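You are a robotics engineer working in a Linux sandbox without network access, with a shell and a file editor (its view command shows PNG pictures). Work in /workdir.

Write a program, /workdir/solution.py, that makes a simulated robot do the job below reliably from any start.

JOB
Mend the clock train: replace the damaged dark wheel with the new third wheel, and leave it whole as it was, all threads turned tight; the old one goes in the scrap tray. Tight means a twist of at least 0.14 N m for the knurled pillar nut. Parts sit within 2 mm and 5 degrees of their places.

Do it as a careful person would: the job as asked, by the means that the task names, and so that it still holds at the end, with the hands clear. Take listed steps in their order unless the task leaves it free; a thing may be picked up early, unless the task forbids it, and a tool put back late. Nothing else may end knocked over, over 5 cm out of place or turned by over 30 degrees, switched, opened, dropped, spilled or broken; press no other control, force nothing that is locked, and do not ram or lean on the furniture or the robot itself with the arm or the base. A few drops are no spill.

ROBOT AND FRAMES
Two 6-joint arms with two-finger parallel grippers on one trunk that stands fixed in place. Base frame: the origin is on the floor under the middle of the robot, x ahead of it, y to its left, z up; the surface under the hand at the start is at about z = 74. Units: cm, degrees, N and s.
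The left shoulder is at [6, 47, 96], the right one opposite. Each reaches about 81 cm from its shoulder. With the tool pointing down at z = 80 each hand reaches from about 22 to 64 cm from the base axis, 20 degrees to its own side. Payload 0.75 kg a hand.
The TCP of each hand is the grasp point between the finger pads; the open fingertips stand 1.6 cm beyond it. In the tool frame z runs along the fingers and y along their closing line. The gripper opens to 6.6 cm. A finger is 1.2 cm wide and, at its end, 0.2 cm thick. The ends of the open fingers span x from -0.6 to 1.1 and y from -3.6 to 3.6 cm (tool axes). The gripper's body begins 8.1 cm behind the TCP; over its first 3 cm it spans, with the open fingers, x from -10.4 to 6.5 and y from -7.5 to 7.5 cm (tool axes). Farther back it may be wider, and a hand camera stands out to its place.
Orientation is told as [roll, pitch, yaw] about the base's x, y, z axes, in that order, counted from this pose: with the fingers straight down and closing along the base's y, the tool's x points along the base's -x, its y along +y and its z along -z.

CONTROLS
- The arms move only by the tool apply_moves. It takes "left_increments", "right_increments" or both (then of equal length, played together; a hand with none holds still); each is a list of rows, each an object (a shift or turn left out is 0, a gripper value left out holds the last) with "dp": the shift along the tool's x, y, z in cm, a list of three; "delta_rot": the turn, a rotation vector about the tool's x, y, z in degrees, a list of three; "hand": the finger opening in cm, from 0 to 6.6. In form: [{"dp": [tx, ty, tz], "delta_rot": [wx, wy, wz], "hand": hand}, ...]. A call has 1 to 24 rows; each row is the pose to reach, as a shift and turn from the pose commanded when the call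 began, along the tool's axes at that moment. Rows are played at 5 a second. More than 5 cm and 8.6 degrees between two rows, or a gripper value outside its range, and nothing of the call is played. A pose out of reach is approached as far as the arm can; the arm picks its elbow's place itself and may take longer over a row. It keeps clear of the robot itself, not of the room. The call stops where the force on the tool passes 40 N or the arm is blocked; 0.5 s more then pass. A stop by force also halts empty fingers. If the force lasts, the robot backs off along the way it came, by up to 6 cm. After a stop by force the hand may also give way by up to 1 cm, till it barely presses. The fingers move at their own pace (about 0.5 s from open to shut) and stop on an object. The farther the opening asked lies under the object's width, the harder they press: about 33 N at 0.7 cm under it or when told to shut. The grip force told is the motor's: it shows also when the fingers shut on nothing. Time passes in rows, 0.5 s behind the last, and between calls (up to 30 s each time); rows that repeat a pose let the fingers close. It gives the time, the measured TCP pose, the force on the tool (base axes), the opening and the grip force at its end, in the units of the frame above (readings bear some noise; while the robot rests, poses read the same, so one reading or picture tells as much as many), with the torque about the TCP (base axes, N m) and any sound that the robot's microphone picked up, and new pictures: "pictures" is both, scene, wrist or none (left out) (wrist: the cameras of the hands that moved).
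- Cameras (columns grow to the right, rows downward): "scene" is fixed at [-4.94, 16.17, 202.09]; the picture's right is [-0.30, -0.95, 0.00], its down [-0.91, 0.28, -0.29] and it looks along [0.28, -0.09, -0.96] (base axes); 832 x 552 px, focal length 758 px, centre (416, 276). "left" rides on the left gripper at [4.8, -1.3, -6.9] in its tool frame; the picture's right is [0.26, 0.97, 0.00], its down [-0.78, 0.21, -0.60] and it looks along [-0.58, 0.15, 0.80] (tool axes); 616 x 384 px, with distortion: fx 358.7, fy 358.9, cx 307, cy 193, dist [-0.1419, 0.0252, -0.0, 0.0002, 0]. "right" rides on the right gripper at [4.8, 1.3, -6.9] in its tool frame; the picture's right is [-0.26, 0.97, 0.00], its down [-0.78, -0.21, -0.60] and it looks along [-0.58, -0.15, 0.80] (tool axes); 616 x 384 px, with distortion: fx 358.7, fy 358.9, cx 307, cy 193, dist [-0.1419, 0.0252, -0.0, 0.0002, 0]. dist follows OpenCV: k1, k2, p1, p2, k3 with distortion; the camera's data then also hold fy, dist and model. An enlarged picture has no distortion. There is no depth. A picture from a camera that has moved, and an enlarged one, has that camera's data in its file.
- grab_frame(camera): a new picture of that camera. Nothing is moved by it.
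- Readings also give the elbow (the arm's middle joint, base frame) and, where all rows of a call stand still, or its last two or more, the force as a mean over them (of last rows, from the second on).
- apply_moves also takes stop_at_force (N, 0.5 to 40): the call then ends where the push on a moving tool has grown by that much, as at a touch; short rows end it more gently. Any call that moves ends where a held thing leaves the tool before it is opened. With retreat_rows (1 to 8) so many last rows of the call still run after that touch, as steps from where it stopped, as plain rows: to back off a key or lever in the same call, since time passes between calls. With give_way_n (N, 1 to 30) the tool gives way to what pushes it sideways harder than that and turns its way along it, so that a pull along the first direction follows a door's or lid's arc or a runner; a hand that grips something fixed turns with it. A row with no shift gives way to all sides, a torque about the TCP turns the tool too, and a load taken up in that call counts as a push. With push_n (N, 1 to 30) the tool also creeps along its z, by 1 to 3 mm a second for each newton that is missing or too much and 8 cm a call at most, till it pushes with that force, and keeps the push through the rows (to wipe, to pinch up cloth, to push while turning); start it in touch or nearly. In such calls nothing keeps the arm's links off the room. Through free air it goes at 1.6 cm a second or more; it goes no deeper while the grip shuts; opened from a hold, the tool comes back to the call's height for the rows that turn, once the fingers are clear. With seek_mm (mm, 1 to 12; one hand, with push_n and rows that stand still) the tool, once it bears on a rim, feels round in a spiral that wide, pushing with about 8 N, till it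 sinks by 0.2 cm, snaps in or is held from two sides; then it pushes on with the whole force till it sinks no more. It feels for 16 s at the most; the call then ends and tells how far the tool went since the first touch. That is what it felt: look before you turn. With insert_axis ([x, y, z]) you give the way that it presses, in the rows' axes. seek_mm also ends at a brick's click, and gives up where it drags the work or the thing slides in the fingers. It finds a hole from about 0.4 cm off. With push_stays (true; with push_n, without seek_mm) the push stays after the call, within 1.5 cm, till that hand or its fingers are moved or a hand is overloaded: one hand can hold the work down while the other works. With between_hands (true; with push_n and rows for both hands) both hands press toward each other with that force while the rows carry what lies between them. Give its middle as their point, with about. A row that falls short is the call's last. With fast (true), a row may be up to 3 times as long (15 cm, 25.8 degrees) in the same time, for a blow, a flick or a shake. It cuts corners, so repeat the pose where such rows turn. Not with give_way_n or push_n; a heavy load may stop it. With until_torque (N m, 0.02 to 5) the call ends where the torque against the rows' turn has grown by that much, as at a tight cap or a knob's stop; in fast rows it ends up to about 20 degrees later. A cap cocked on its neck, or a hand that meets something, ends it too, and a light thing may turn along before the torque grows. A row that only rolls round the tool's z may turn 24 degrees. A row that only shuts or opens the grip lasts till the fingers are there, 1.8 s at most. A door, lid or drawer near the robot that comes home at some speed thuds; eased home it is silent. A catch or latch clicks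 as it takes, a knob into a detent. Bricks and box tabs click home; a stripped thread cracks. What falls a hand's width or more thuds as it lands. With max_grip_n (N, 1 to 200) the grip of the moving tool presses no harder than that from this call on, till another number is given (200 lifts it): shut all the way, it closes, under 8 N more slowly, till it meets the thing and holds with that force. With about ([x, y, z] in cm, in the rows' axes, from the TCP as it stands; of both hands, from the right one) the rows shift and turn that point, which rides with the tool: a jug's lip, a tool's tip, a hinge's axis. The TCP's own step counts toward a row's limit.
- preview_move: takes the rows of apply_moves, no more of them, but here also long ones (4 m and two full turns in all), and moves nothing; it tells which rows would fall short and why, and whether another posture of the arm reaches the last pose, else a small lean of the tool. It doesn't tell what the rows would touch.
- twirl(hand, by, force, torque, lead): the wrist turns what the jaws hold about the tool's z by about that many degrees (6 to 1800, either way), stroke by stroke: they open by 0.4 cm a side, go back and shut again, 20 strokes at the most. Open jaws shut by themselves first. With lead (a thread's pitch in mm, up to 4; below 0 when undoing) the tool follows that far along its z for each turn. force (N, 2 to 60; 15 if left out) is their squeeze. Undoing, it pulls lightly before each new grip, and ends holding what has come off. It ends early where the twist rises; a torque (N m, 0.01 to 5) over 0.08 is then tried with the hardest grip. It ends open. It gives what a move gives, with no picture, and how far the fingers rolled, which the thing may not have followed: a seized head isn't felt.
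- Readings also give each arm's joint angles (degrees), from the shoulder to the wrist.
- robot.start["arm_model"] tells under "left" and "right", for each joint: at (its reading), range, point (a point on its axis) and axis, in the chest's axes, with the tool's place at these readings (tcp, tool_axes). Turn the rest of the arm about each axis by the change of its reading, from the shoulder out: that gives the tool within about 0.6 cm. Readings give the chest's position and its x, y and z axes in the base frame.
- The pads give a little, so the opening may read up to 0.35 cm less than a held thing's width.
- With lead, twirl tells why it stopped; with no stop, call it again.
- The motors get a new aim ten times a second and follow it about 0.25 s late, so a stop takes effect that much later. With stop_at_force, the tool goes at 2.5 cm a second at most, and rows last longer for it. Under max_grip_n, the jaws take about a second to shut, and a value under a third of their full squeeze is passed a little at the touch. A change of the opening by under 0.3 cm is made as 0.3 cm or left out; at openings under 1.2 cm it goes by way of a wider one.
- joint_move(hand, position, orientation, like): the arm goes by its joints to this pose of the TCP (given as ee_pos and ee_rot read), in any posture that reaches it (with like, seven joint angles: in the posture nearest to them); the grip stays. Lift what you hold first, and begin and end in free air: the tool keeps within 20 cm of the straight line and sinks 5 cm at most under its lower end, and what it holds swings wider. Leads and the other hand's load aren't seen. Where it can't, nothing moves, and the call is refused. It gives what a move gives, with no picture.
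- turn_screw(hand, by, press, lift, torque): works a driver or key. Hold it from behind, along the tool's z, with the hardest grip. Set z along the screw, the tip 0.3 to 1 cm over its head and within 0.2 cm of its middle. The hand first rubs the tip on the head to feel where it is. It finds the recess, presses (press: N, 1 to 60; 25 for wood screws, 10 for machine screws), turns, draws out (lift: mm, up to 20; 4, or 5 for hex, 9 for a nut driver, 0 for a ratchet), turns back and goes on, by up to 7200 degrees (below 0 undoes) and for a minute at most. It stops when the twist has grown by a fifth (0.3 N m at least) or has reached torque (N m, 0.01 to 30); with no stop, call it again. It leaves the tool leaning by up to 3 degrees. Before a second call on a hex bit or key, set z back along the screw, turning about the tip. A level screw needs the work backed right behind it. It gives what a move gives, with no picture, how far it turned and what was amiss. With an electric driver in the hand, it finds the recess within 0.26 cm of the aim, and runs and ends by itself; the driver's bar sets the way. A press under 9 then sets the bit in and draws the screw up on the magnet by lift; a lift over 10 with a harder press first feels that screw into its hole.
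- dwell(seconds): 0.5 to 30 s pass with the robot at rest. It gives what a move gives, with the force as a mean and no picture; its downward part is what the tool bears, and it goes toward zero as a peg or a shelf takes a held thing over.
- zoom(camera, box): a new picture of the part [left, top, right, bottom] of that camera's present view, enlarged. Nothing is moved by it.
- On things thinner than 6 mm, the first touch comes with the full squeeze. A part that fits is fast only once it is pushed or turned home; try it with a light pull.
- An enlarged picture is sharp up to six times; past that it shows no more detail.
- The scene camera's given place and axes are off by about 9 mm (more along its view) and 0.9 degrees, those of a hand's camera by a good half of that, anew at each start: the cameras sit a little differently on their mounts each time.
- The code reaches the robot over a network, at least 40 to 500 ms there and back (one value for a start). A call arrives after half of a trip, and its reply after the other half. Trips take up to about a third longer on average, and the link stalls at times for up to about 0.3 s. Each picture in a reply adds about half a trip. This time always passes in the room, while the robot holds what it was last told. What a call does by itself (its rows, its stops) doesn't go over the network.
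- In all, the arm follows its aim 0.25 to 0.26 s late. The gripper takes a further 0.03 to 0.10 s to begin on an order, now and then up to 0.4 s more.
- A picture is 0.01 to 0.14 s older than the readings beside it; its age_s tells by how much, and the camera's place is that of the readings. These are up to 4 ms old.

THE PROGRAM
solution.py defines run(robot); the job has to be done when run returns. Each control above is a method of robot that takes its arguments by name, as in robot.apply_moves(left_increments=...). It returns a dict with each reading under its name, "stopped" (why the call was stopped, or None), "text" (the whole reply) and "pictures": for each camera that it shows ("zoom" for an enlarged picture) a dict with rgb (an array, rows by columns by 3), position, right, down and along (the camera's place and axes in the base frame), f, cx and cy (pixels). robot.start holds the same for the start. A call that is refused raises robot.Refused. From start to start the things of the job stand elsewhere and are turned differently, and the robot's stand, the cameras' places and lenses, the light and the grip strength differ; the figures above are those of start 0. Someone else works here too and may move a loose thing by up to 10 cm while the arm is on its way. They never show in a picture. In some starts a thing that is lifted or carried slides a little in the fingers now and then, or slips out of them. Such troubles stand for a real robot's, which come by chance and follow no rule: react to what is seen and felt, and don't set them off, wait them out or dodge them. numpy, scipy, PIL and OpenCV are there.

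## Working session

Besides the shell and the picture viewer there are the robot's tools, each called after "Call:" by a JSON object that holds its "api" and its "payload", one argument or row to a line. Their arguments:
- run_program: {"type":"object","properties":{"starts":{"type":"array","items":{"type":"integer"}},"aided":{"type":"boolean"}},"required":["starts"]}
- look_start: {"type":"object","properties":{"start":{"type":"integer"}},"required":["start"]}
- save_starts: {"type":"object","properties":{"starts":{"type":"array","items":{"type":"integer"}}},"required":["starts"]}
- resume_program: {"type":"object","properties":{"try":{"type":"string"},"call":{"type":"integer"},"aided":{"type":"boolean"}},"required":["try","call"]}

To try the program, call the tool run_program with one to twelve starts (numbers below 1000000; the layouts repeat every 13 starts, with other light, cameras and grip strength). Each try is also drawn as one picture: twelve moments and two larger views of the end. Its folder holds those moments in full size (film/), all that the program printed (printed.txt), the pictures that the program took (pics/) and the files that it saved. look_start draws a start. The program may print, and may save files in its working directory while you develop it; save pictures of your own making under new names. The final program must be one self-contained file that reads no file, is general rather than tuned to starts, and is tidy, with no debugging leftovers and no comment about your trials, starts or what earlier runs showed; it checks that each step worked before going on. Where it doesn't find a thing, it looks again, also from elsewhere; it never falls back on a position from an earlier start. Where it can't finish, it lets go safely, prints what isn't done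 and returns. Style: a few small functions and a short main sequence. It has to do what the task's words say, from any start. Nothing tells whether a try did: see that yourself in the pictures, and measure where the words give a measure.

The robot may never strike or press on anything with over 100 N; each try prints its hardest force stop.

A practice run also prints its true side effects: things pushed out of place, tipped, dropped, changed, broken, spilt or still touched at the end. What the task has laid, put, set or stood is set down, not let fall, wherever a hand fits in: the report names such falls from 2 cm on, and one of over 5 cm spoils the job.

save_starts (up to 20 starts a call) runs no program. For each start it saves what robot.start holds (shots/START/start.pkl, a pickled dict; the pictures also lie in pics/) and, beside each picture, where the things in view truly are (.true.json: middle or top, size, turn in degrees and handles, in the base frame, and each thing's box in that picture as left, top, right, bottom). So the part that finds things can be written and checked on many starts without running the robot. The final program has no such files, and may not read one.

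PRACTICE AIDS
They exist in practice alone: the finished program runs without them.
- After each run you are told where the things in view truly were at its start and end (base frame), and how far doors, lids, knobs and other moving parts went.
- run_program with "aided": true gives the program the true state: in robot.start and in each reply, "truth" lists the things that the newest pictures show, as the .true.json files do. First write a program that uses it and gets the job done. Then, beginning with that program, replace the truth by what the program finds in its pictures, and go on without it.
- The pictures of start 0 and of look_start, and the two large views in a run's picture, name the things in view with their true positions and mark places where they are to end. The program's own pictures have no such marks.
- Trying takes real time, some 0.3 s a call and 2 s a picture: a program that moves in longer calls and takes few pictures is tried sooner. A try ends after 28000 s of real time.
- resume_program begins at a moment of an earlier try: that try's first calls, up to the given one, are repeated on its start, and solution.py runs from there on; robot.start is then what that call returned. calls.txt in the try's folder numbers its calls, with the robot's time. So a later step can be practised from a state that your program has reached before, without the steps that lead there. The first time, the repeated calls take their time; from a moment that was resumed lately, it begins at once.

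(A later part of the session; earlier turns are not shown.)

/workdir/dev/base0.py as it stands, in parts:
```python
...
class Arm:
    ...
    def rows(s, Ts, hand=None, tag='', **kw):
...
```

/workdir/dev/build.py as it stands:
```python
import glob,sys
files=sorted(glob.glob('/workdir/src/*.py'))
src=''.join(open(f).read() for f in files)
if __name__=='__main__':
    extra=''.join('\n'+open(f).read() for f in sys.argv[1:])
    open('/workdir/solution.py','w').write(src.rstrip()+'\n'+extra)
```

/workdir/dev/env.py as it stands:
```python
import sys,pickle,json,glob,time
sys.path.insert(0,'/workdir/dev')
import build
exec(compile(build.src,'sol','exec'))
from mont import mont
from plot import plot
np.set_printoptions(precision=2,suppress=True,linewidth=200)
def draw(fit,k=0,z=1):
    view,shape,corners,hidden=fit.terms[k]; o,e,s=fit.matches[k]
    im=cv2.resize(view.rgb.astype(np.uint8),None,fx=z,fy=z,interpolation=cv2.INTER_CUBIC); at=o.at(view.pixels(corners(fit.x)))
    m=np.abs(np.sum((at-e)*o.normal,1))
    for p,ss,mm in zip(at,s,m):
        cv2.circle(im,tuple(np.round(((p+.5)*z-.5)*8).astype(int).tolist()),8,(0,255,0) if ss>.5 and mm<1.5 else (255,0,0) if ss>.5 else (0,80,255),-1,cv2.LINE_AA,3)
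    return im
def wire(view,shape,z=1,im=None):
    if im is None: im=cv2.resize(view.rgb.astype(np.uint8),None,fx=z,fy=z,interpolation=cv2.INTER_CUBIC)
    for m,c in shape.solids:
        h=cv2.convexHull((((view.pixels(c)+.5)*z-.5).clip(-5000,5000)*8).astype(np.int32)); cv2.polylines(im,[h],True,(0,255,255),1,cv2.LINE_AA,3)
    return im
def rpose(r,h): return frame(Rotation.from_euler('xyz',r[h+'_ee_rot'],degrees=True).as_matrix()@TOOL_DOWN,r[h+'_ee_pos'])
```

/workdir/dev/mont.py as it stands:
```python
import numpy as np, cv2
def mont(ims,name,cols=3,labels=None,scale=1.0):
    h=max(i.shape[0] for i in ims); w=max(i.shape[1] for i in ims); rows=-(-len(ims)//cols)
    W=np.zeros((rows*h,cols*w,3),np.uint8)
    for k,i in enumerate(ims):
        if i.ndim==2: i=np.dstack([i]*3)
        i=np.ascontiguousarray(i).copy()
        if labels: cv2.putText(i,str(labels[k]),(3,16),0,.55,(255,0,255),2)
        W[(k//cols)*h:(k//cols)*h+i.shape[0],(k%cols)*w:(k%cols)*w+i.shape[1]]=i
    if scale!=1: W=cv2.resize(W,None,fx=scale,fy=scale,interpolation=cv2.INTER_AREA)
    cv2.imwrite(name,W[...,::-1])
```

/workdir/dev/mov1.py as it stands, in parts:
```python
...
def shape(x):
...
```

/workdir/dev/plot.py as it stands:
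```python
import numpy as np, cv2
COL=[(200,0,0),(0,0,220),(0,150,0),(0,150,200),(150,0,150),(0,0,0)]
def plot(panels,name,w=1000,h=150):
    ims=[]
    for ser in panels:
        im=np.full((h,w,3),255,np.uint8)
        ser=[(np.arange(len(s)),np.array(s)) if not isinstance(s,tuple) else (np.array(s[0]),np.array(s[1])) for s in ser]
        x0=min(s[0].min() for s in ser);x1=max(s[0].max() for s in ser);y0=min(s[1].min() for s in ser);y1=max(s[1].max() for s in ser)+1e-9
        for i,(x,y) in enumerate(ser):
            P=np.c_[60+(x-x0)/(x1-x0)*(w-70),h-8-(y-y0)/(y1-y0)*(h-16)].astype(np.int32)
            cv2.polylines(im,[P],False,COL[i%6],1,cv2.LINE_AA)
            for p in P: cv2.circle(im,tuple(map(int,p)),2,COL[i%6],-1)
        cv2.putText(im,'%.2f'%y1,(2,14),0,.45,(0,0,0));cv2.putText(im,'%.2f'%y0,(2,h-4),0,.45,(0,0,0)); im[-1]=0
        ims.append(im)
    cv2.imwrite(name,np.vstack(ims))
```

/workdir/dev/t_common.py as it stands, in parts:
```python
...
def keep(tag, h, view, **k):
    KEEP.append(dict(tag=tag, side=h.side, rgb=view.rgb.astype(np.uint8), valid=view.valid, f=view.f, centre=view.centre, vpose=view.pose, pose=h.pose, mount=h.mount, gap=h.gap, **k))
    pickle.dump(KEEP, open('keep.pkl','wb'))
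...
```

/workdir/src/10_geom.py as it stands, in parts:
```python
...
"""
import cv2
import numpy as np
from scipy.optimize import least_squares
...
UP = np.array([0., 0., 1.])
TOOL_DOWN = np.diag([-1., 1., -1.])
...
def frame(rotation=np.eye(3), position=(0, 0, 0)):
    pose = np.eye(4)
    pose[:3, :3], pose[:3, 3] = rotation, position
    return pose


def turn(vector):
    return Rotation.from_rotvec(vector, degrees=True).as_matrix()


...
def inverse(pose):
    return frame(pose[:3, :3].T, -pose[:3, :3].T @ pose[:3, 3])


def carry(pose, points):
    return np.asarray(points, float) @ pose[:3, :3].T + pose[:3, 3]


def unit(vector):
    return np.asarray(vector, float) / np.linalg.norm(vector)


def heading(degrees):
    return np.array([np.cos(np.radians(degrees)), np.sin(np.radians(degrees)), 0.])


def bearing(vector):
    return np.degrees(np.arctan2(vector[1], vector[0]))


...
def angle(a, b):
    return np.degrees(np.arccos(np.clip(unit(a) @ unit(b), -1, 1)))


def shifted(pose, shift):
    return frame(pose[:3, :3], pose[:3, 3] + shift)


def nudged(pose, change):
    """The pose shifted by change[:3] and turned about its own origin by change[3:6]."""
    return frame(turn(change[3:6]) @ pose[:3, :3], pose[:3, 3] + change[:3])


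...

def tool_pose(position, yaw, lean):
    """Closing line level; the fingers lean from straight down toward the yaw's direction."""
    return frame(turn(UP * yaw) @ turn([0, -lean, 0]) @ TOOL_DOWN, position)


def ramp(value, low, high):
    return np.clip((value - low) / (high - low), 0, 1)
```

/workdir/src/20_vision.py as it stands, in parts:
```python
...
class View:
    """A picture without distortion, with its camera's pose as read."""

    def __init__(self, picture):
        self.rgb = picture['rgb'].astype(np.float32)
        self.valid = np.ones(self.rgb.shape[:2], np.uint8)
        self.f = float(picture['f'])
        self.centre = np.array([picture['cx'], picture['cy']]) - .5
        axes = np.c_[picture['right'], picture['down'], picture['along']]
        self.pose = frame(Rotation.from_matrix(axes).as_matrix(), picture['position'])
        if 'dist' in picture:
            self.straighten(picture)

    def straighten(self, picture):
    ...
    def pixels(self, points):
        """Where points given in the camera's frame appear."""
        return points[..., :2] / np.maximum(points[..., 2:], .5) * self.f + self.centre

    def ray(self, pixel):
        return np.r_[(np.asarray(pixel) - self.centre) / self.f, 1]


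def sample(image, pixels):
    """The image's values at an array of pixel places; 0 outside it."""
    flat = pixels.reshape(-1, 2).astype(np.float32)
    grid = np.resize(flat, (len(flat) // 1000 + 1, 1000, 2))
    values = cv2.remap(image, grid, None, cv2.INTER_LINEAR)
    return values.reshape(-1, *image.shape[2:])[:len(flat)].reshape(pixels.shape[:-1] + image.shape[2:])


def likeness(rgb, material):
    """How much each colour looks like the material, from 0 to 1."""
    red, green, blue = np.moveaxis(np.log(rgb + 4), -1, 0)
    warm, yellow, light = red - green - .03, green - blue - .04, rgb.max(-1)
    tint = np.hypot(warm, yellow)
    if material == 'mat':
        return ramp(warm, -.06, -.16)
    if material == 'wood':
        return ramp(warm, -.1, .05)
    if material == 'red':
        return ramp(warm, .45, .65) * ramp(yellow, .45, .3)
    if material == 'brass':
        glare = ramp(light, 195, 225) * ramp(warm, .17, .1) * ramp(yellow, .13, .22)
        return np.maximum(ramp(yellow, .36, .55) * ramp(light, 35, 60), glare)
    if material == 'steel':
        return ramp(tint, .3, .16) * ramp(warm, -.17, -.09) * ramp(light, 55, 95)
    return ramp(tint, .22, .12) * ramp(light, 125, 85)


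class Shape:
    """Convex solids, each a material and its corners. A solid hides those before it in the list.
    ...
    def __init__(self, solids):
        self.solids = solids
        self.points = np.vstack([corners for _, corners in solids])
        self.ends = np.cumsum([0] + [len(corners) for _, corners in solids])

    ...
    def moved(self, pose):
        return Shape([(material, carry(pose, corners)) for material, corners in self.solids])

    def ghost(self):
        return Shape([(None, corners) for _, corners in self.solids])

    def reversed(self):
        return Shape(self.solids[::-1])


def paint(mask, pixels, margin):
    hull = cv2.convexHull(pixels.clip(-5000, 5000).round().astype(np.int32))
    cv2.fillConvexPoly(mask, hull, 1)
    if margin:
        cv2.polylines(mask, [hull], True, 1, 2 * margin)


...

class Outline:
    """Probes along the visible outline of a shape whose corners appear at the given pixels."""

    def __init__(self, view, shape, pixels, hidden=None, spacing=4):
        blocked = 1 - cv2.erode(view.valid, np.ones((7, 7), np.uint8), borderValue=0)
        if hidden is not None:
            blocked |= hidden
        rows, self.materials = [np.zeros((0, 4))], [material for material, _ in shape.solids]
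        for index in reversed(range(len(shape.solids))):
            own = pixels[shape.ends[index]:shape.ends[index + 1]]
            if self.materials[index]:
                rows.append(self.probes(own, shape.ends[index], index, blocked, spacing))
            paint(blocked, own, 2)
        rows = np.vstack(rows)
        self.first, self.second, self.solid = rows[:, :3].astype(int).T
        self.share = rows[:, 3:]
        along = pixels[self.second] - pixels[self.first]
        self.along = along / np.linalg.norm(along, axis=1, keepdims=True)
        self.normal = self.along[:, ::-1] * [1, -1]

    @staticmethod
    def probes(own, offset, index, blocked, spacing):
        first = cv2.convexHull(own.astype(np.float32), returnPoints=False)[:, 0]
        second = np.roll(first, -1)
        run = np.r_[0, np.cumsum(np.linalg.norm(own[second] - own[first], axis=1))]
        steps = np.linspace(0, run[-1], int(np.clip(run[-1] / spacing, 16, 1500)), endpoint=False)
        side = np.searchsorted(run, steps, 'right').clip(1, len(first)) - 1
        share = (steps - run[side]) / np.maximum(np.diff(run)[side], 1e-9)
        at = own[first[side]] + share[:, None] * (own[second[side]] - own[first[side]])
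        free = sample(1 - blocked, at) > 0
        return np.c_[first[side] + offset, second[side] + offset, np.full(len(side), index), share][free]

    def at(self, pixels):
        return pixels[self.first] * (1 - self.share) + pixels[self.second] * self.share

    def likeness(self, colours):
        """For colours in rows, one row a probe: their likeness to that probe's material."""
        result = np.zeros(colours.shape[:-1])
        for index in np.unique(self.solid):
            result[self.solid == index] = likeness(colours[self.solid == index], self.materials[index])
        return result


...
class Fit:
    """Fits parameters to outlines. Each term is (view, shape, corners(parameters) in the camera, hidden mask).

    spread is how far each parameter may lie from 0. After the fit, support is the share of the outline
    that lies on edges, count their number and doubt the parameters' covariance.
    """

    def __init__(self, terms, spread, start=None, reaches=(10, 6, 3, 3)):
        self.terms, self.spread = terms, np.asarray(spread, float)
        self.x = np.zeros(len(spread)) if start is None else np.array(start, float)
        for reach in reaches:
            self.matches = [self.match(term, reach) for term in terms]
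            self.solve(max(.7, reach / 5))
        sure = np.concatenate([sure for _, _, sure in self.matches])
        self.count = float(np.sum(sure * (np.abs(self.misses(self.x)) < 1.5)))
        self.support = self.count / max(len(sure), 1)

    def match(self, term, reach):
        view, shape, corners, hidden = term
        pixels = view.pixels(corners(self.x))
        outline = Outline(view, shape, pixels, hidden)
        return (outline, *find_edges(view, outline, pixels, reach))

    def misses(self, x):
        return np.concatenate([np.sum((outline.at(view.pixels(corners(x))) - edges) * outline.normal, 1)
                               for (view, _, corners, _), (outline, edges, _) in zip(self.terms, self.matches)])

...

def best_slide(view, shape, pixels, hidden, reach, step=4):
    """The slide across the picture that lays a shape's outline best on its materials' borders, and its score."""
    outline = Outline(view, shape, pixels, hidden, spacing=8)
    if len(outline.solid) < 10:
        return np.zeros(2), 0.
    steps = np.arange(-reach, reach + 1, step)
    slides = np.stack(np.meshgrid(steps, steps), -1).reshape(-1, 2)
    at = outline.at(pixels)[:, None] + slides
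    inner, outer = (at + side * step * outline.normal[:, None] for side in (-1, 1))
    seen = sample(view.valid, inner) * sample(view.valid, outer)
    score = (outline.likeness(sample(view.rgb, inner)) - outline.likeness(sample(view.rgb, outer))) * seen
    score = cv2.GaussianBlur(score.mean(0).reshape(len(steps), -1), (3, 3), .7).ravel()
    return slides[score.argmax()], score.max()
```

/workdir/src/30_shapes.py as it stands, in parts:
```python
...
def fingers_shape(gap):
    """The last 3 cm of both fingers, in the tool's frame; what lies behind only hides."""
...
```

```bash
cd /workdir && python3 - <<'EOF'
exec(open('dev/env.py').read())
P=pickle.load(open('runs/005_start5/pics.pkl','rb'))
print([(i,p['tag'],p['rgb'].shape[:2],round(p['f'])) for i,p in enumerate(P)][10:])
mont([P[i]['rgb'] for i in (19,20,21)],'/tmp/a.png',3,scale=.55)
EOF
```

```text
[(10, 'side1', (385, 616), 668), (11, 'side2', (385, 616), 654), (12, 'g6.6', (384, 616), 359), (13, 'g4.0', (384, 616), 359), (14, 'g2.0', (384, 616), 359), (15, 'gz2.0', (385, 616), 1349), (16, 'g0.6', (384, 616), 359), (17, 'g0.0', (384, 616), 359), (18, 'gz0.0', (385, 616), 1349), (19, 'scene', (552, 832), 695), (20, 'scenez', (552, 832), 3197), (21, 'scenez2', (552, 832), 4170)]
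```

View /tmp/a.png

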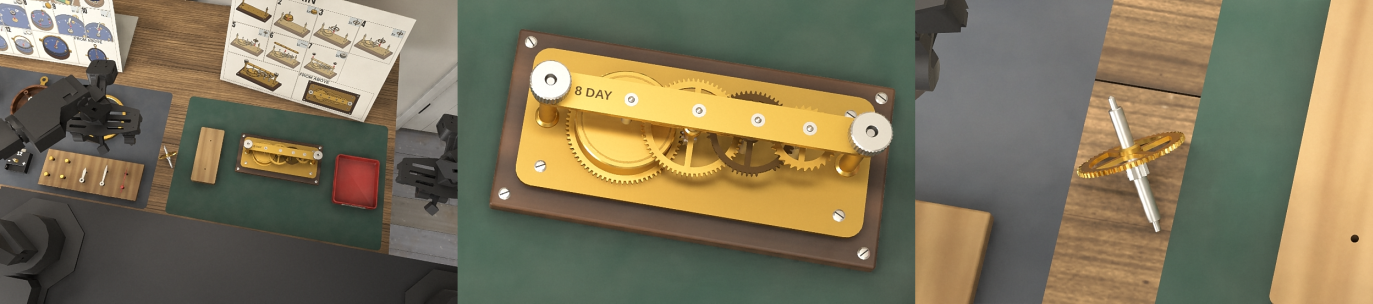

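```bash
cd /workdir && python3 - <<'EOF'
exec(open('dev/env.py').read())
ims=[]
def box(x0,x1,y,z0,z1): return np.array([(a,b,c) for a in(x0,x1) for b in(-y,y) for c in(z0,z1)])
G=Shape([(None,box(-10.4,6.5,2.8,-8.1,-13)),(None,box(-4,4,7.5,-8.1,-13)),(None,box(-4,4,4,-13,-22))])+fingers_shape(6.6)
for s,side in((6,'right'),(8,'right'),(4,'right'),(7,'left')):
    st=pickle.load(open(f'shots/{s}/start.pkl','rb')); v=View(st['pictures']['scene']); T=rpose(st,side)
    v.rgb=255*(v.rgb/255)**.6
    sh=G.moved(inverse(v.pose)@T); px=v.pixels(sh.points); c=(px.min(0)+px.max(0))/2; r=np.ptp(px,axis=0).max()*.62
    im=wire(v,sh,3); A=np.array([[1,0,-(c[0]-r)*3],[0,1,-(c[1]-r)*3]])*(400/(6*r)); ims.append(cv2.warpAffine(im,A,(400,400),flags=cv2.INTER_AREA))
mont(ims,'/tmp/a.png',4,scale=.9)
EOF
```

```text
(no output)
```

View /tmp/a.png

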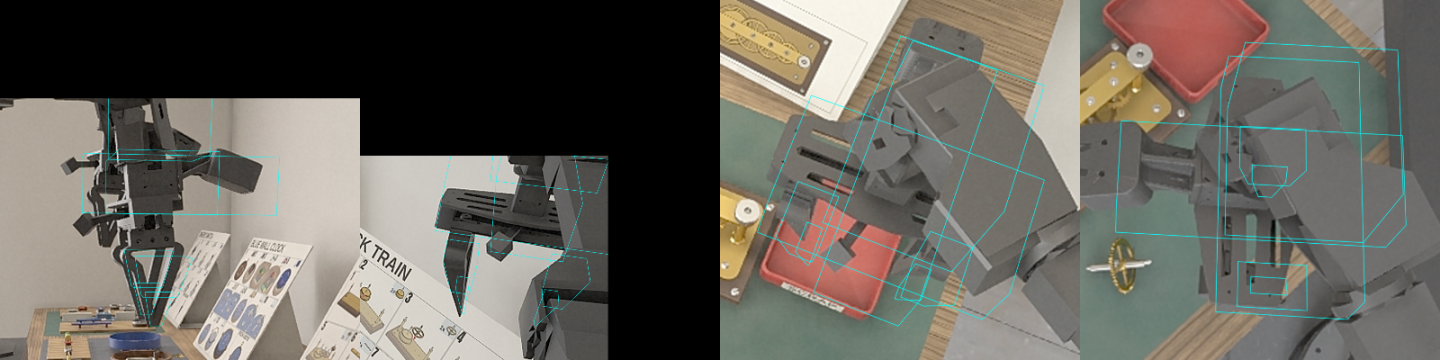

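```bash
cd /workdir && cp -r src src_old && python3 - <<'EOF'
s=open('src/20_vision.py').read()
s=s.replace('''    """A picture without distortion, with its camera's pose as read."""
''','''    """A picture without distortion, its camera's pose, and a mask of the pixels that count."""
''')
s=s.replace('''        if 'dist' in picture:
            self.straighten(picture)
''','''        self.contrasts = {}
        if 'dist' in picture:
            self.straighten(picture)
''')
s=s.replace('''        return np.r_[(np.asarray(pixel) - self.centre) / self.f, 1]
''','''        return self.pose[:3, :3] @ np.r_[(np.asarray(pixel) - self.centre) / self.f, 1]

    def project(self, points):
        """Where points of the room appear."""
        return self.pixels(carry(inverse(self.pose), points))

    def without(self, shape):
        """The same view, less what a shape in the room covers."""
        view = copy.copy(self)
        view.valid, view.contrasts = self.valid.copy(), {}
        for _, corners in shape.solids:
            paint(view.valid, self.project(corners), 2, 0)
        return view

    def share(self, points, material):
        """How much the visible ones of some points in the room look like a material, on average."""
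        pixels = self.project(points)
        seen = sample(self.valid, pixels)
        return np.sum(likeness(sample(self.rgb, pixels), material) * seen) / max(seen.sum(), 1)

    def contrast(self, material, step):
        """For eight directions, how far the material ends at each pixel of the picture thinned by step."""
        if (material, step) not in self.contrasts:
            like = cv2.blur(likeness(self.rgb, material).astype(np.float32), (step, step))[::step, ::step]
            both = np.dstack([like, self.valid[::step, ::step]])
            sides = np.array([cv2.warpAffine(both, np.c_[np.eye(2), 1.3 * heading(45 * k)[:2]], like.shape[::-1])
                              for k in range(8)])
            inner, outer = sides, np.roll(sides, 4, 0)
            self.contrasts[material, step] = (inner[..., 0] - outer[..., 0]) * inner[..., 1] * outer[..., 1]
        return self.contrasts[material, step]
''')
s=s.replace('''    red, green, blue = np.moveaxis''','''    if material.startswith('no '):
        return 1 - likeness(rgb, material[3:])
    red, green, blue = np.moveaxis''')
s=s.replace('''    if material == 'steel':''','''    if material == 'dark':
        return ramp(warm, -.02, .08) * ramp(warm, .65, .45) * ramp(light, 150, 110)
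    if material == 'paper':
        return ramp(tint, .3, .16) * ramp(light, 120, 150)
    if material == 'steel':''')
s=s.replace('''
    def ghost(self):
        return Shape([(None, corners) for _, corners in self.solids])

    def reversed(self):
        return Shape(self.solids[::-1])
''','')
a=s.index('def paint('); b=s.index('class Outline')
s=s[:a]+'''def paint(mask, pixels, margin, value):
    hull = cv2.convexHull(pixels.clip(-5000, 5000).round().astype(np.int32))
    cv2.fillConvexPoly(mask, hull, value)
    if margin:
        cv2.polylines(mask, [hull], True, value, 2 * margin)


'''+s[b:]
a=s.index('    def __init__(self, view, shape, pixels, hidden=None'); b=s.index("        rows = np.vstack(rows)")
s=s[:a]+'''    def __init__(self, valid, shape, pixels, spacing=4):
        free = valid.copy()
        rows, self.materials = [np.zeros((0, 4))], [material for material, _ in shape.solids]
        for index in reversed(range(len(shape.solids))):
            own = pixels[shape.ends[index]:shape.ends[index + 1]]
            if self.materials[index]:
                rows.append(self.probes(own, shape.ends[index], index, free, spacing))
            paint(free, own, int(spacing > 3) * 2, 0)
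'''+s[b:]
s=s.replace("def probes(own, offset, index, blocked, spacing)","def probes(own, offset, index, free, spacing)")
s=s.replace('''        free = sample(1 - blocked, at) > 0
        return np.c_[first[side] + offset, second[side] + offset, np.full(len(side), index), share][free]''','''        rows = np.c_[first[side] + offset, second[side] + offset, np.full(len(side), index), share]
        return rows[sample(free, at) > 0]''')
s=s.replace("corners(parameters) in the camera, hidden mask).","its corners in the camera's frame by parameters).")
s=s.replace('''        view, shape, corners, hidden = term
        pixels = view.pixels(corners(self.x))
        outline = Outline(view, shape, pixels, hidden)
''','''        view, shape, corners = term
        pixels = view.pixels(corners(self.x))
        outline = Outline(cv2.erode(view.valid, np.ones((5, 5), np.uint8), borderValue=0), shape, pixels)
''')
s=s.replace("for (view, _, corners, _), (outline","for (view, _, corners), (outline")
s=s.replace('''        self.support = self.count / max(len(sure), 1)
''','''        self.support = self.count / max(len(sure), 1)
        self.merit = self.count * self.support
''')
s=s[:s.index('def best_slide')]+'''def best_slide(view, shape, pixels, reach, step):
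    """The slide across the picture that lays a shape's outline best on its materials' borders, and its score."""
    outline = Outline(np.ones_like(view.valid), shape, pixels, spacing=2 * step)
    span = int(reach / step)
    score = np.zeros((2 * span + 1, 2 * span + 1), np.float32)
    ways = np.round(bearing(outline.normal.T) / 45).astype(int) % 8
    for (x, y), way, solid in zip((outline.at(pixels) / step).round().astype(int) - span, ways, outline.solid):
        patch = view.contrast(outline.materials[solid], step)[way, max(y, 0):y + 2 * span + 1, max(x, 0):x + 2 * span + 1]
        score[max(-y, 0):, max(-x, 0):][:len(patch), :patch.shape[1]] += patch
    score = cv2.GaussianBlur(score, (3, 3), .7) / (len(ways) + 10)
    return (np.array(np.unravel_index(score.argmax(), score.shape)[::-1]) - span) * step, score.max()


def slide_along_table(view, shape_from, pose, reach):
    """Slides a thing by up to reach cm to where the view shows it best: its score, and its pose there.

    shape_from gives the thing's shape as seen from a point in its own frame.
    """
    shape = shape_from(carry(inverse(pose), view.pose[:3, 3])).moved(pose)
    middle = shape.points.mean(0)
    scale = view.f / max(carry(inverse(view.pose), middle)[2], 5)
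    slide, score = best_slide(view, shape, view.project(shape.points), reach * scale, int(.17 * scale + .5) or 1)
    ray = view.ray(view.project(middle) + slide)
    return score, shifted(pose, view.pose[:3, 3] + ray * (middle[2] - view.pose[2, 3]) / ray[2] - middle)


def refine(view, shape_from, pose, pivot, spread, reaches=(8, 5, 3, 3)):
    """Fits a thing's pose, which may change by spread along and about the axes of the pose pivot."""
    shape = shape_from(carry(inverse(pose), view.pose[:3, 3]))
    before, after = inverse(view.pose) @ pivot, inverse(pivot) @ pose
    points = carry(after, shape.points)
    fit = Fit([(view, shape, lambda x: carry(before @ nudged(np.eye(4), x), points))], spread, reaches=reaches)
    fit.pose = pivot @ nudged(np.eye(4), fit.x) @ after
    return fit


def candidates(view, shape_from, guesses, reach):
    """The guessed poses, each slid to its best place, the likeliest first."""
    slid = [slide_along_table(view, shape_from, pose, reach) for pose in guesses]
    return [pose for _, pose in sorted(slid, key=lambda each: -each[0])]


def locate(view, shape_from, guesses, reach, spread):
    """The best fit of a thing that lies within reach of one of the guessed poses."""
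    middle = shape_from(UP * 50).points.mean(0)
    fits = [refine(view, shape_from, pose, frame(position=carry(pose, middle)), spread, (12, 8, 5, 3, 3))
            for pose in candidates(view, shape_from, guesses, reach)[:4]]
    return max(fits, key=lambda fit: fit.merit)
'''
open('src/20_vision.py','w').write(s)
g=open('src/10_geom.py').read()
g=g.replace("import cv2\n","import copy\n\nimport cv2\n")
g=g.replace('''def tool_pose(position, yaw, lean):
    """Closing line level; the fingers lean from straight down toward the yaw's direction."""
    return frame(turn(UP * yaw) @ turn([0, -lean, 0]) @ TOOL_DOWN, position)
''','''def spun(degrees, position=(0, 0, 0)):
    return frame(turn(UP * degrees), position)


def tool_pose(position, yaw, lean, point=(0, 0, 0)):
    """A point of the tool is at the position, the closing line is level, and the fingers lean toward the yaw."""
    rotation = turn(UP * yaw) @ turn([0, -lean, 0]) @ TOOL_DOWN
    return frame(rotation, position - rotation @ point)
''')
open('src/10_geom.py','w').write(g)
EOF
cat > src/30_shapes.py <<'EOF'


# ---------------------------------------------------------------- what the things look like
# The movement's frame: x along the train from the barrel to the escape wheel, z up from the table top.
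# A loose part's frame has its origin in the middle of its underside (a wheel's: at its lower pivot's end).

TABLE = 74.0
PLATE_TOP, WHEEL_SEAT, BRIDGE_SEAT, NUT_SEAT, STUD_TOP = 2.2, 1.6, 7.6, 8.0, 9.0
PILLARS = (-8.7, 8.7)
ARBORS = {'barrel': -4.2, 'centre': -.476, 'third': 2.747, 'escape': 5.58}
DISCS = {'barrel': (3.1, .7, 2.5), 'centre': (2.6, 2.8, 3.05), 'third': (2.2, 3.5, 3.75), 'escape': (1.65, 4.2, 4.45)}
OPENINGS = {'third': 1.6, 'escape': 1.1}
CORNERS = [(a, b) for a in (-1, 1) for b in (-1, 1)]
FINGERTIP = np.array([.25, 0, 1.6])


def circle(radius, z, x=0., y=0., sides=24):
    around = np.linspace(0, 2 * np.pi, sides, endpoint=False)
    return np.c_[x + radius * np.cos(around), y + radius * np.sin(around), np.full(sides, z)]


def cylinder(radius, low, high, x=0., y=0., sides=24):
    return np.vstack([circle(radius, z, x, y, sides) for z in (low, high)])


def slab(half_x, half_y, rounding, low, high):
    return np.vstack([cylinder(rounding, low, high, a * (half_x - rounding), b * (half_y - rounding))
                      for a, b in CORNERS])


def lattice(low, high, spacing=1.3):
    """Points that fill a box."""
    axes = [np.linspace(a, b, int(np.ceil((b - a) / spacing)) + 1) for a, b in zip(low, high)]
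    return np.stack(np.meshgrid(*axes), -1).reshape(-1, 3)


GRIPPER_BODY = np.vstack([lattice((-3.5, -7.5, -12), (3.5, 7.5, -8), 2), lattice((-10.4, -2.6, -14), (-4, 2.6, -9.7), 2),
                          lattice((3.5, -2.8, -8.5), (6.5, 2.8, -6)), lattice((-4, -4, -24), (6, 4, -14), 4)])


def finger_points(gap):
    """Points on both fingers, in the tool's frame."""
    points = []
    for z in np.r_[1.6:-2:-.4, -2:-8:-1]:
        low, high, thick = (np.interp(z, [-4.5, -1.4, 1.6], values)
                            for values in ([-2.3, -1.07, -.25], [2.2, 1.42, .75], [3, 1.33, .15]))
        points += [(x, side * (gap / 2 + y), z) for x in np.linspace(low, high, 5)
                   for y in (0, thick / 2, thick) for side in (-1, 1)]
    return np.array(points)


def fingers_shape(gap):
    """The last 3 cm of both fingers, in the tool's frame; what lies behind only hides."""
    solids = []
    for side in (-1, 1):
        tip = [(x, y, 1.6) for x in (-.25, .75) for y in (0, .15)]
        rear = [(-1.07, .17, -1.4), (1.3, .17, -1.4), (-1.07, 1.33, -1.4), (1.42, 1.33, -1.4)]
        root = [(x, y, z) for x in (-1.3, 1.6) for y in (0, 1.7) for z in (-1.1, -2.5)]
        root += [(x, y, -4.5) for x in (-2.3, 2.2) for y in (0, 3)]
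        for material, corners in (('black', tip + rear), (None, root)):
            solids.append((material, (np.array(corners) + [0, gap / 2, 0]) * [1, side, 1]))
    return Shape(solids)


def bridge_shape(eye=None):
    jewels = [('steel', circle(.38, .4, x)) for x in ARBORS.values()]
    return Shape([('brass', slab(9.7, 1, .99, 0, .4))] + jewels)


def nut_shape(eye=None):
    """Only its top counts, since its side mirrors what is around."""
    return Shape([(None, cylinder(.65, 0, .3)), (None, cylinder(.9, .3, 1.1)),
                  ('steel', circle(1.03, 1.25, sides=48)), ('no steel', circle(.315, 1.25))])


def wheel_shape(name, material, eye):
    """A wheel as seen from a point: the nearer solids come last."""
    radius, low, high = DISCS[name]
    lower = [('steel', cylinder(.15, 0, .6)), ('steel', cylinder(.3, .6, low - .9)),
             ('steel', cylinder(.47, low - .9, low - .2))]
    upper = [(None, cylinder(.5, high, high + .25)), ('steel', cylinder(.3, high + .25, 6)),
             ('steel', cylinder(.15, 6, 6.55))]
    disc, toward = [(material, cylinder(radius, low, high, sides=48))], unit(eye - UP * low)
    if abs(toward[2]) > .35:
        opening = circle(OPENINGS[name], low, sides=48)
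        opening[opening[:, :2] @ toward[:2] * toward[2] > 0, 2] = high
        disc.append(('no ' + material, opening))
    return Shape(lower + disc + upper if toward[2] > 0 else upper[::-1] + disc + lower[::-1])


def movement_shape(fitted):
    """The movement with those of 'third', 'escape', 'bridge' and the nuts (named by their x) that are fitted."""
    solids = [('wood', slab(11.2, 5.48, .15, 0, 1))]
    solids += [('steel', circle(.36, 1.15, a * 10.4, b * 4.7)) for a, b in CORNERS]
    solids += [('brass', slab(10, 4.2, 1, 1.8, PLATE_TOP))]
    solids += [('steel', circle(.36, PLATE_TOP, a * 8.6, b * 3)) for a, b in CORNERS]
    wheels = [name for name in ARBORS if name in fitted | {'barrel', 'centre'}]
    solids += [('no brass', circle(.17, PLATE_TOP, ARBORS[name])) for name in ARBORS if name not in wheels]
    for name in wheels:
        radius, low, high = DISCS[name]
        solids += [(None, cylinder(radius, WHEEL_SEAT + low, WHEEL_SEAT + high, ARBORS[name])),
                   (None, cylinder(.35, PLATE_TOP, 8.2, ARBORS[name]))]
    solids += [(None, cylinder(.7, PLATE_TOP, BRIDGE_SEAT, x)) for x in PILLARS]
    if 'bridge' in fitted:
        solids += bridge_shape().moved(frame(position=UP * BRIDGE_SEAT)).solids
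    for x in PILLARS:
        solids += [(None, cylinder(1.15, NUT_SEAT, 9.3, x) if x in fitted else cylinder(.3, BRIDGE_SEAT, STUD_TOP, x))]
    return Shape(solids)
EOF
cat > dev/env.py <<'EOF'
import sys,pickle,json,glob,time
sys.path.insert(0,'/workdir/dev')
import build
exec(compile(build.src,'sol','exec'))
from mont import mont
from plot import plot
np.set_printoptions(precision=2,suppress=True,linewidth=200)
def draw(fit,k=0,z=1,crop=0):
    view,shape,corners=fit.terms[k]; o,e,s=fit.matches[k]
    im=cv2.resize(view.rgb.astype(np.uint8),None,fx=z,fy=z,interpolation=cv2.INTER_CUBIC); at=o.at(view.pixels(corners(fit.x)))
    m=np.abs(np.sum((at-e)*o.normal,1))
    for p,ss,mm in zip(at,s,m):
        cv2.circle(im,tuple(np.round(((p+.5)*z-.5)*8).astype(int).tolist()),10,(0,255,0) if ss>.5 and mm<1.5 else (255,0,0) if ss>.5 else (0,80,255),-1,cv2.LINE_AA,3)
    if crop and len(at): im=cv2.getRectSubPix(im,(crop,crop),tuple(((at.min(0)+at.max(0))/2*z).tolist()))
    return im
def wire(view,shape,z=1,im=None):
    if im is None: im=cv2.resize(view.rgb.astype(np.uint8),None,fx=z,fy=z,interpolation=cv2.INTER_CUBIC)
    for m,c in shape.solids:
        h=cv2.convexHull((((view.project(c)+.5)*z-.5).clip(-5000,5000)*8).astype(np.int32)); cv2.polylines(im,[h],True,(0,255,255),1,cv2.LINE_AA,3)
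    return im
def rpose(r,h): return frame(Rotation.from_euler('xyz',r[h+'_ee_rot'],degrees=True).as_matrix()@TOOL_DOWN,r[h+'_ee_pos'])
def kview(k,fingers=True):
    v=View.__new__(View); v.rgb=k['rgb'].astype(np.float32); v.valid=k['valid']; v.f=k['f']; v.centre=k['centre']; v.contrasts={}
    v.pose=k['pose']@k['mount'] if 'mount' in k else k['vpose']
    return v.without(fingers_shape(k['gap']).moved(k['pose'])) if fingers and 'mount' in k else v
def shot(s):
    st=pickle.load(open(f'/workdir/shots/{s}/start.pkl','rb')); T=json.load(open(f'/workdir/shots/{s}/pics/000_scene.true.json'))['things']
    b=[t for t in T if t['name']=='train bridge'][0]; return st,T,spun(b['yaw'],b['centre'][:2]+[74])
EOF
cat > /tmp/t.py <<'EOF'
exec(open('/workdir/dev/env.py').read())
from functools import partial
ims=[]
K=pickle.load(open('runs/013_start5/keep.pkl','rb'))
for i in (1,2,3,4,5):
    k=K[i]; v=kview(k); T=k['pose']; P=T@inverse(tool_pose(UP*.45,0,0,(0,0,1.6)))
    f=refine(v,nut_shape,P,shifted(T,T[:3,2]*1.3),[.3,.05,.3,1,10,1],(12,8,5,3,3)); print(k['tag'],f.x,'%.2f %d'%(f.support,f.count),np.sqrt(np.diag(f.doubt)),carry(f.pose,[0,0,.68]),angle(f.pose[:3,2],UP).round(1),[(t['centre'],t['tilt']) for t in k.get('truth',[]) if 'nut' in t['name']][:1])
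    if i in(1,4): ims.append(draw(f,z=2,crop=340))
K=pickle.load(open('runs/010_start5/keep.pkl','rb')); M=spun(-90,[38.5,-6,74])
G=inverse(M@frame(position=[5.58,0,1.6]))@K[15]['pose']
for i in (16,17,19,21):
    k=K[i]; v=kview(k); T=k['pose']; P=T@inverse(G)
    f=refine(v,partial(wheel_shape,'escape','brass'),P,shifted(T,T[:3,2]*1.3),[.3,.05,.3,1.5,10,1.5],(16,12,8,5,3,3)); print(k['tag'],f.x,'%.2f %d'%(f.support,f.count),np.sqrt(np.diag(f.doubt)),carry(f.pose,[0,0,3.3]),angle(f.pose[:3,2],UP).round(1),[(t['centre'],t['tilt']) for t in k.get('truth',[]) if 'esc' in t['name']][:1])
    if i in(16,21): ims.append(draw(f,z=1.5,crop=340))
G=inverse(M@frame(position=[0,0,7.6]))@K[2]['pose']
for i in (3,4,7,8,10):
    k=K[i]; v=kview(k); T=k['pose']; P=T@inverse(G)
    f=refine(v,bridge_shape,P,shifted(T,T[:3,2]*1.3),[.3,.05,.3,1.5,5,1.5],(16,12,8,5,3,3)); print(k['tag'],f.x,'%.2f %d'%(f.support,f.count),np.sqrt(np.diag(f.doubt)),carry(f.pose,[0,0,.2]),angle(f.pose[:3,2],UP).round(1),bearing(f.pose[:3,0]).round(1),[(t['centre'],t['tilt']) for t in k.get('truth',[]) if 'brid' in t['name']][:1])
    if i in(3,): ims.append(draw(f,z=.9,crop=340))
P=pickle.load(open('runs/005_start5/pics.pkl','rb')); v=View(P[21]); t=time.time()
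gs=[spun(a,[33.7,23.4,74])@frame(turn([0,60,0]),[-2.85,0,.1]) for a in range(0,360,20)]
f=locate(v,partial(wheel_shape,'third','brass'),gs,4,[1,1,.3,6,6,15]); print(time.time()-t,f.x,f.support,f.count,carry(f.pose,[0,0,3.3]),angle(f.pose[:3,2],UP)); ims.append(draw(f,z=1.2,crop=340))
mont(ims,'/tmp/a.png',3)
EOF
python3 /tmp/t.py
```

```text
nut_held [-0.01  0.01 -0.28  0.21 -6.67 -0.01] 0.76 39 [0.12 0.03 0.14 0.95 2.85 1.  ] [29.53  5.5  86.41] 6.0 [([29.7, 5.6, 86.4], 1)]
look [-0.02  0.01 -0.28  0.07 -7.13 -0.  ] 0.76 39 [0.11 0.03 0.14 0.94 2.85 1.  ] [ 38.59 -14.79  86.17] 7.1 []
nut_over [-0.02  0.01 -0.27  0.12 -7.09 -0.  ] 0.76 39 [0.11 0.03 0.14 0.94 2.78 1.  ] [ 38.42 -14.71  84.27] 7.4 [([38.5, -14.6, 84.2], 0)]
nut_down [  0.02   0.03  -0.4    0.08 -15.08   0.03] 0.81 44 [0.11 0.03 0.12 0.95 3.64 1.  ] [ 38.65 -14.63  83.74] 14.8 [([38.6, -14.6, 83.5], 8)]
nut_pull [ -0.02   0.02  -0.35   0.18 -11.59   0.01] 0.75 38 [0.11 0.03 0.14 0.95 3.29 1.  ] [ 38.69 -14.55  84.5 ] 11.1 [([38.8, -14.4, 84.4], 3)]
e_up [ 0.3  -0.02 -0.36  0.34  2.71 -0.23] 0.09 13 [0.05 0.04 0.15 1.41 3.71 1.46] [ 38.04 -12.    80.22] 2.9 [([38.5, -11.7, 80.0], 1)]
down [-0.04  0.01 -0.05 -0.19  1.15  0.1 ] 0.09 11 [0.1  0.03 0.25 1.34 2.43 1.43] [ 38.47 -11.33  78.94] 0.4 [([38.5, -11.5, 78.9], 2)]
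down [ 0.05 -0.   -0.13 -0.09  3.69  0.04] 0.12 17 [0.06 0.04 0.15 1.37 2.13 1.44] [ 38.48 -11.13  79.4 ] 1.9 [([38.4, -11.4, 79.5], 9)]
e_up2 [-0.07 -0.04 -0.25  1.41 16.25 -1.03] 0.29 44 [0.05 0.03 0.11 0.98 0.85 1.24] [ 38.49 -11.87  80.51] 14.5 [([38.5, -11.9, 80.4], 16)]
bridge_up [ 0.08 -0.   -0.03  0.15  1.67  0.07] 0.50 86 [0.02 0.02 0.05 1.36 0.41 0.16] [38.47 -6.17 83.68] 2.3 -90.1 [([38.5, -6.1, 83.7], 2)]
down [ 0.07 -0.   -0.03 -0.01  0.23 -0.09] 0.51 89 [0.02 0.02 0.04 1.29 0.37 0.15] [38.46 -6.06 81.8 ] 0.5 -90.0 [([38.5, -6.0, 81.8], 0)]
down [ 0.1   0.   -0.13  0.53  4.83  0.43] 0.50 85 [0.02 0.02 0.05 1.33 0.43 0.18] [38.29 -6.   82.55] 4.8 -91.1 [([38.3, -6.0, 82.5], 5)]
bridge_up2 [ 0.19  0.01 -0.25  1.48  7.07  0.53] 0.61 104 [0.03 0.02 0.04 1.27 0.63 0.26] [38.3  -6.09 84.74] 7.2 -91.3 [([38.3, -6.0, 84.6], 5)]
bridge_low [ 0.05 -0.02 -0.04  0.36  4.66  0.3 ] 1.00 171 [0.01 0.01 0.02 1.07 0.29 0.13] [24.49 -5.3  76.43] 5.1 -90.9 [([24.4, -5.4, 76.5], 5)]
0.18272900581359863 [ 0.2  -0.27  0.09 -0.4  -0.23  8.68] 0.715608222684951 166.73671588559358 [33.35 21.09 75.84] 59.96083086683908
```

View /tmp/a.png

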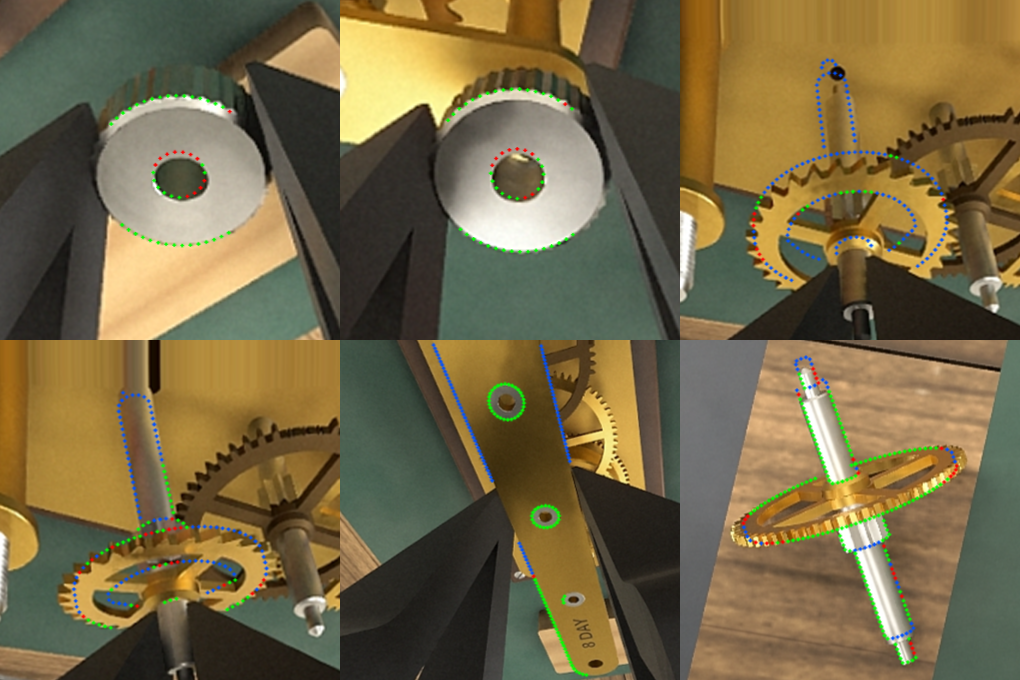

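```bash
cd /workdir && cat > /tmp/t.py <<'EOF'
exec(open('/workdir/dev/env.py').read())
K=pickle.load(open('runs/013_start5/keep.pkl','rb'))
ims=[]
for r1,r2,z2 in ((.96,1.04,1.1),(1.0,1.05,1.1),(.96,1.04,1.13)):
  def ns(eye): return Shape([('steel', np.vstack([circle(r1,1.25,sides=48),circle(r2,z2,sides=48)])), ('no steel', circle(.315, 1.25))])
  for i in (1,3,4,5):
    k=K[i]; v=kview(k,False); T=k['pose']; P=T@inverse(tool_pose(UP*.45,0,0,(0,0,1.6)))
    f=refine(v,ns,P,shifted(T,T[:3,2]*1.3),[.3,.05,.3,1,10,1],(12,8,5,3,3)); print(r1,k['tag'],f.x,'%.2f %d'%(f.support,f.count),np.sqrt(np.diag(f.doubt))[[0,2,4]],carry(f.pose,[0,0,.68]),[(t['centre'],t['tilt']) for t in k.get('truth',[]) if 'nut' in t['name']][:1])
    if r1==.96 and z2==1.1 and i!=3: ims.append(draw(f,z=3,crop=340))
mont(ims,'/tmp/a.png',3)
EOF
python3 /tmp/t.py
```

```text
0.96 nut_held [-0.02  0.01 -0.36  0.11 -5.65 -0.01] 0.84 68 [0.06 0.08 2.1 ] [29.54  5.51 86.5 ] [([29.7, 5.6, 86.4], 1)]
0.96 nut_over [-0.06  0.01 -0.32  0.13 -6.94  0.  ] 0.90 73 [0.06 0.08 2.1 ] [ 38.39 -14.72  84.32] [([38.5, -14.6, 84.2], 0)]
0.96 nut_down [ -0.02   0.02  -0.42   0.19 -16.44   0.02] 0.91 77 [0.05 0.06 2.22] [ 38.6  -14.65  83.76] [([38.6, -14.6, 83.5], 8)]
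0.96 nut_pull [ -0.04   0.01  -0.41   0.18 -12.05  -0.  ] 0.83 69 [0.06 0.07 2.31] [ 38.67 -14.57  84.56] [([38.8, -14.4, 84.4], 3)]
1.0 nut_held [-0.03  0.   -0.3   0.11 -3.1  -0.01] 0.89 72 [0.07 0.08 1.95] [29.54  5.51 86.44] [([29.7, 5.6, 86.4], 1)]
1.0 nut_over [-0.04  0.01 -0.3   0.1  -3.89 -0.  ] 0.90 73 [0.06 0.08 1.9 ] [ 38.41 -14.71  84.3 ] [([38.5, -14.6, 84.2], 0)]
1.0 nut_down [ -0.03   0.02  -0.37   0.03 -13.79   0.01] 0.86 72 [0.06 0.07 2.62] [ 38.59 -14.65  83.71] [([38.6, -14.6, 83.5], 8)]
1.0 nut_pull [-0.05  0.01 -0.35  0.05 -9.17 -0.01] 0.80 66 [0.06 0.08 2.29] [ 38.66 -14.57  84.5 ] [([38.8, -14.4, 84.4], 3)]
0.96 nut_held [-0.03  0.   -0.34  0.14 -6.25 -0.  ] 0.86 70 [0.06 0.08 1.91] [29.54  5.52 86.47] [([29.7, 5.6, 86.4], 1)]
0.96 nut_over [-0.06  0.01 -0.32  0.21 -7.09  0.02] 0.90 73 [0.06 0.08 1.83] [ 38.39 -14.72  84.32] [([38.5, -14.6, 84.2], 0)]
0.96 nut_down [ -0.02   0.02  -0.41   0.1  -15.99   0.  ] 0.90 76 [0.05 0.06 2.28] [ 38.6  -14.65  83.75] [([38.6, -14.6, 83.5], 8)]
0.96 nut_pull [ -0.04   0.02  -0.4    0.15 -11.82   0.  ] 0.86 71 [0.06 0.07 2.08] [ 38.68 -14.57  84.55] [([38.8, -14.4, 84.4], 3)]
```

View /tmp/a.png

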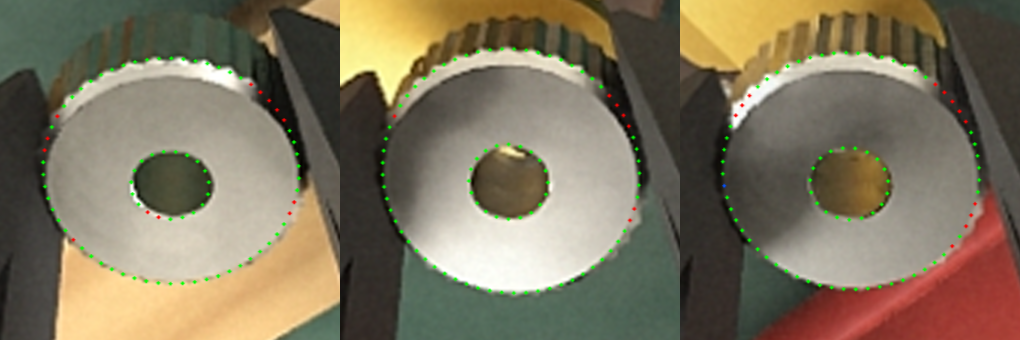

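```bash
cd /workdir && cat > /tmp/t.py <<'EOF'
exec(open('/workdir/dev/env.py').read())
K=pickle.load(open('runs/013_start5/keep.pkl','rb'))
for top,r1,r2,z2,rh in ((1.4,1.0,1.05,1.2,.315),(1.4,1.0,1.07,1.22,.3),(1.4,1.02,1.07,1.2,.315),(1.4,.98,1.07,1.2,.3),(1.4,1.,1.1,1.25,.31),(1.4,.97,1.04,1.18,.3)):
  def ns(eye): return Shape([('steel', np.vstack([circle(r1,top,sides=48),circle(r2,z2,sides=48)])), ('no steel', circle(rh, top))])
  out=[]
  for i in (1,3,4,5):
    k=K[i]; v=kview(k,False); T=k['pose']; P=T@inverse(tool_pose(UP*.45,0,0,(0,0,1.6)))
    f=refine(v,ns,P,shifted(T,T[:3,2]*1.3),[.3,.05,.3,1,10,1],(12,8,5,3,3)); m=f.misses(f.x); tr=[t['centre'] for t in k['truth'] if 'nut' in t['name']][0]
    out.append(np.r_[carry(f.pose,[0,0,.7])-tr,f.x[4],np.median(np.abs(m))])
  out=np.array(out); print((top,r1,r2,z2,rh),out[:,:3].mean(0),out[:,3],out[:,4].mean().round(2))
EOF
python3 /tmp/t.py
```

```text
(1.4, 1.0, 1.05, 1.2, 0.315) [-0.1  -0.11  0.  ] [ -1.8   -2.39 -11.98  -7.57] 0.44
(1.4, 1.0, 1.07, 1.22, 0.3) [-0.13 -0.11 -0.06] [ -2.6   -3.03 -13.43  -8.05] 0.51
(1.4, 1.02, 1.07, 1.2, 0.315) [-0.12 -0.11 -0.08] [ -1.11  -1.4  -11.13  -6.55] 0.4
(1.4, 0.98, 1.07, 1.2, 0.3) [-0.14 -0.11 -0.05] [ -3.01  -3.82 -14.65  -8.99] 0.58
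(1.4, 1.0, 1.1, 1.25, 0.31) [-0.16 -0.11 -0.16] [ -3.14  -4.03 -12.24  -7.7 ] 0.48
(1.4, 0.97, 1.04, 1.18, 0.3) [-0.09 -0.11  0.06] [ -2.74  -3.8  -13.9   -9.04] 0.57
```

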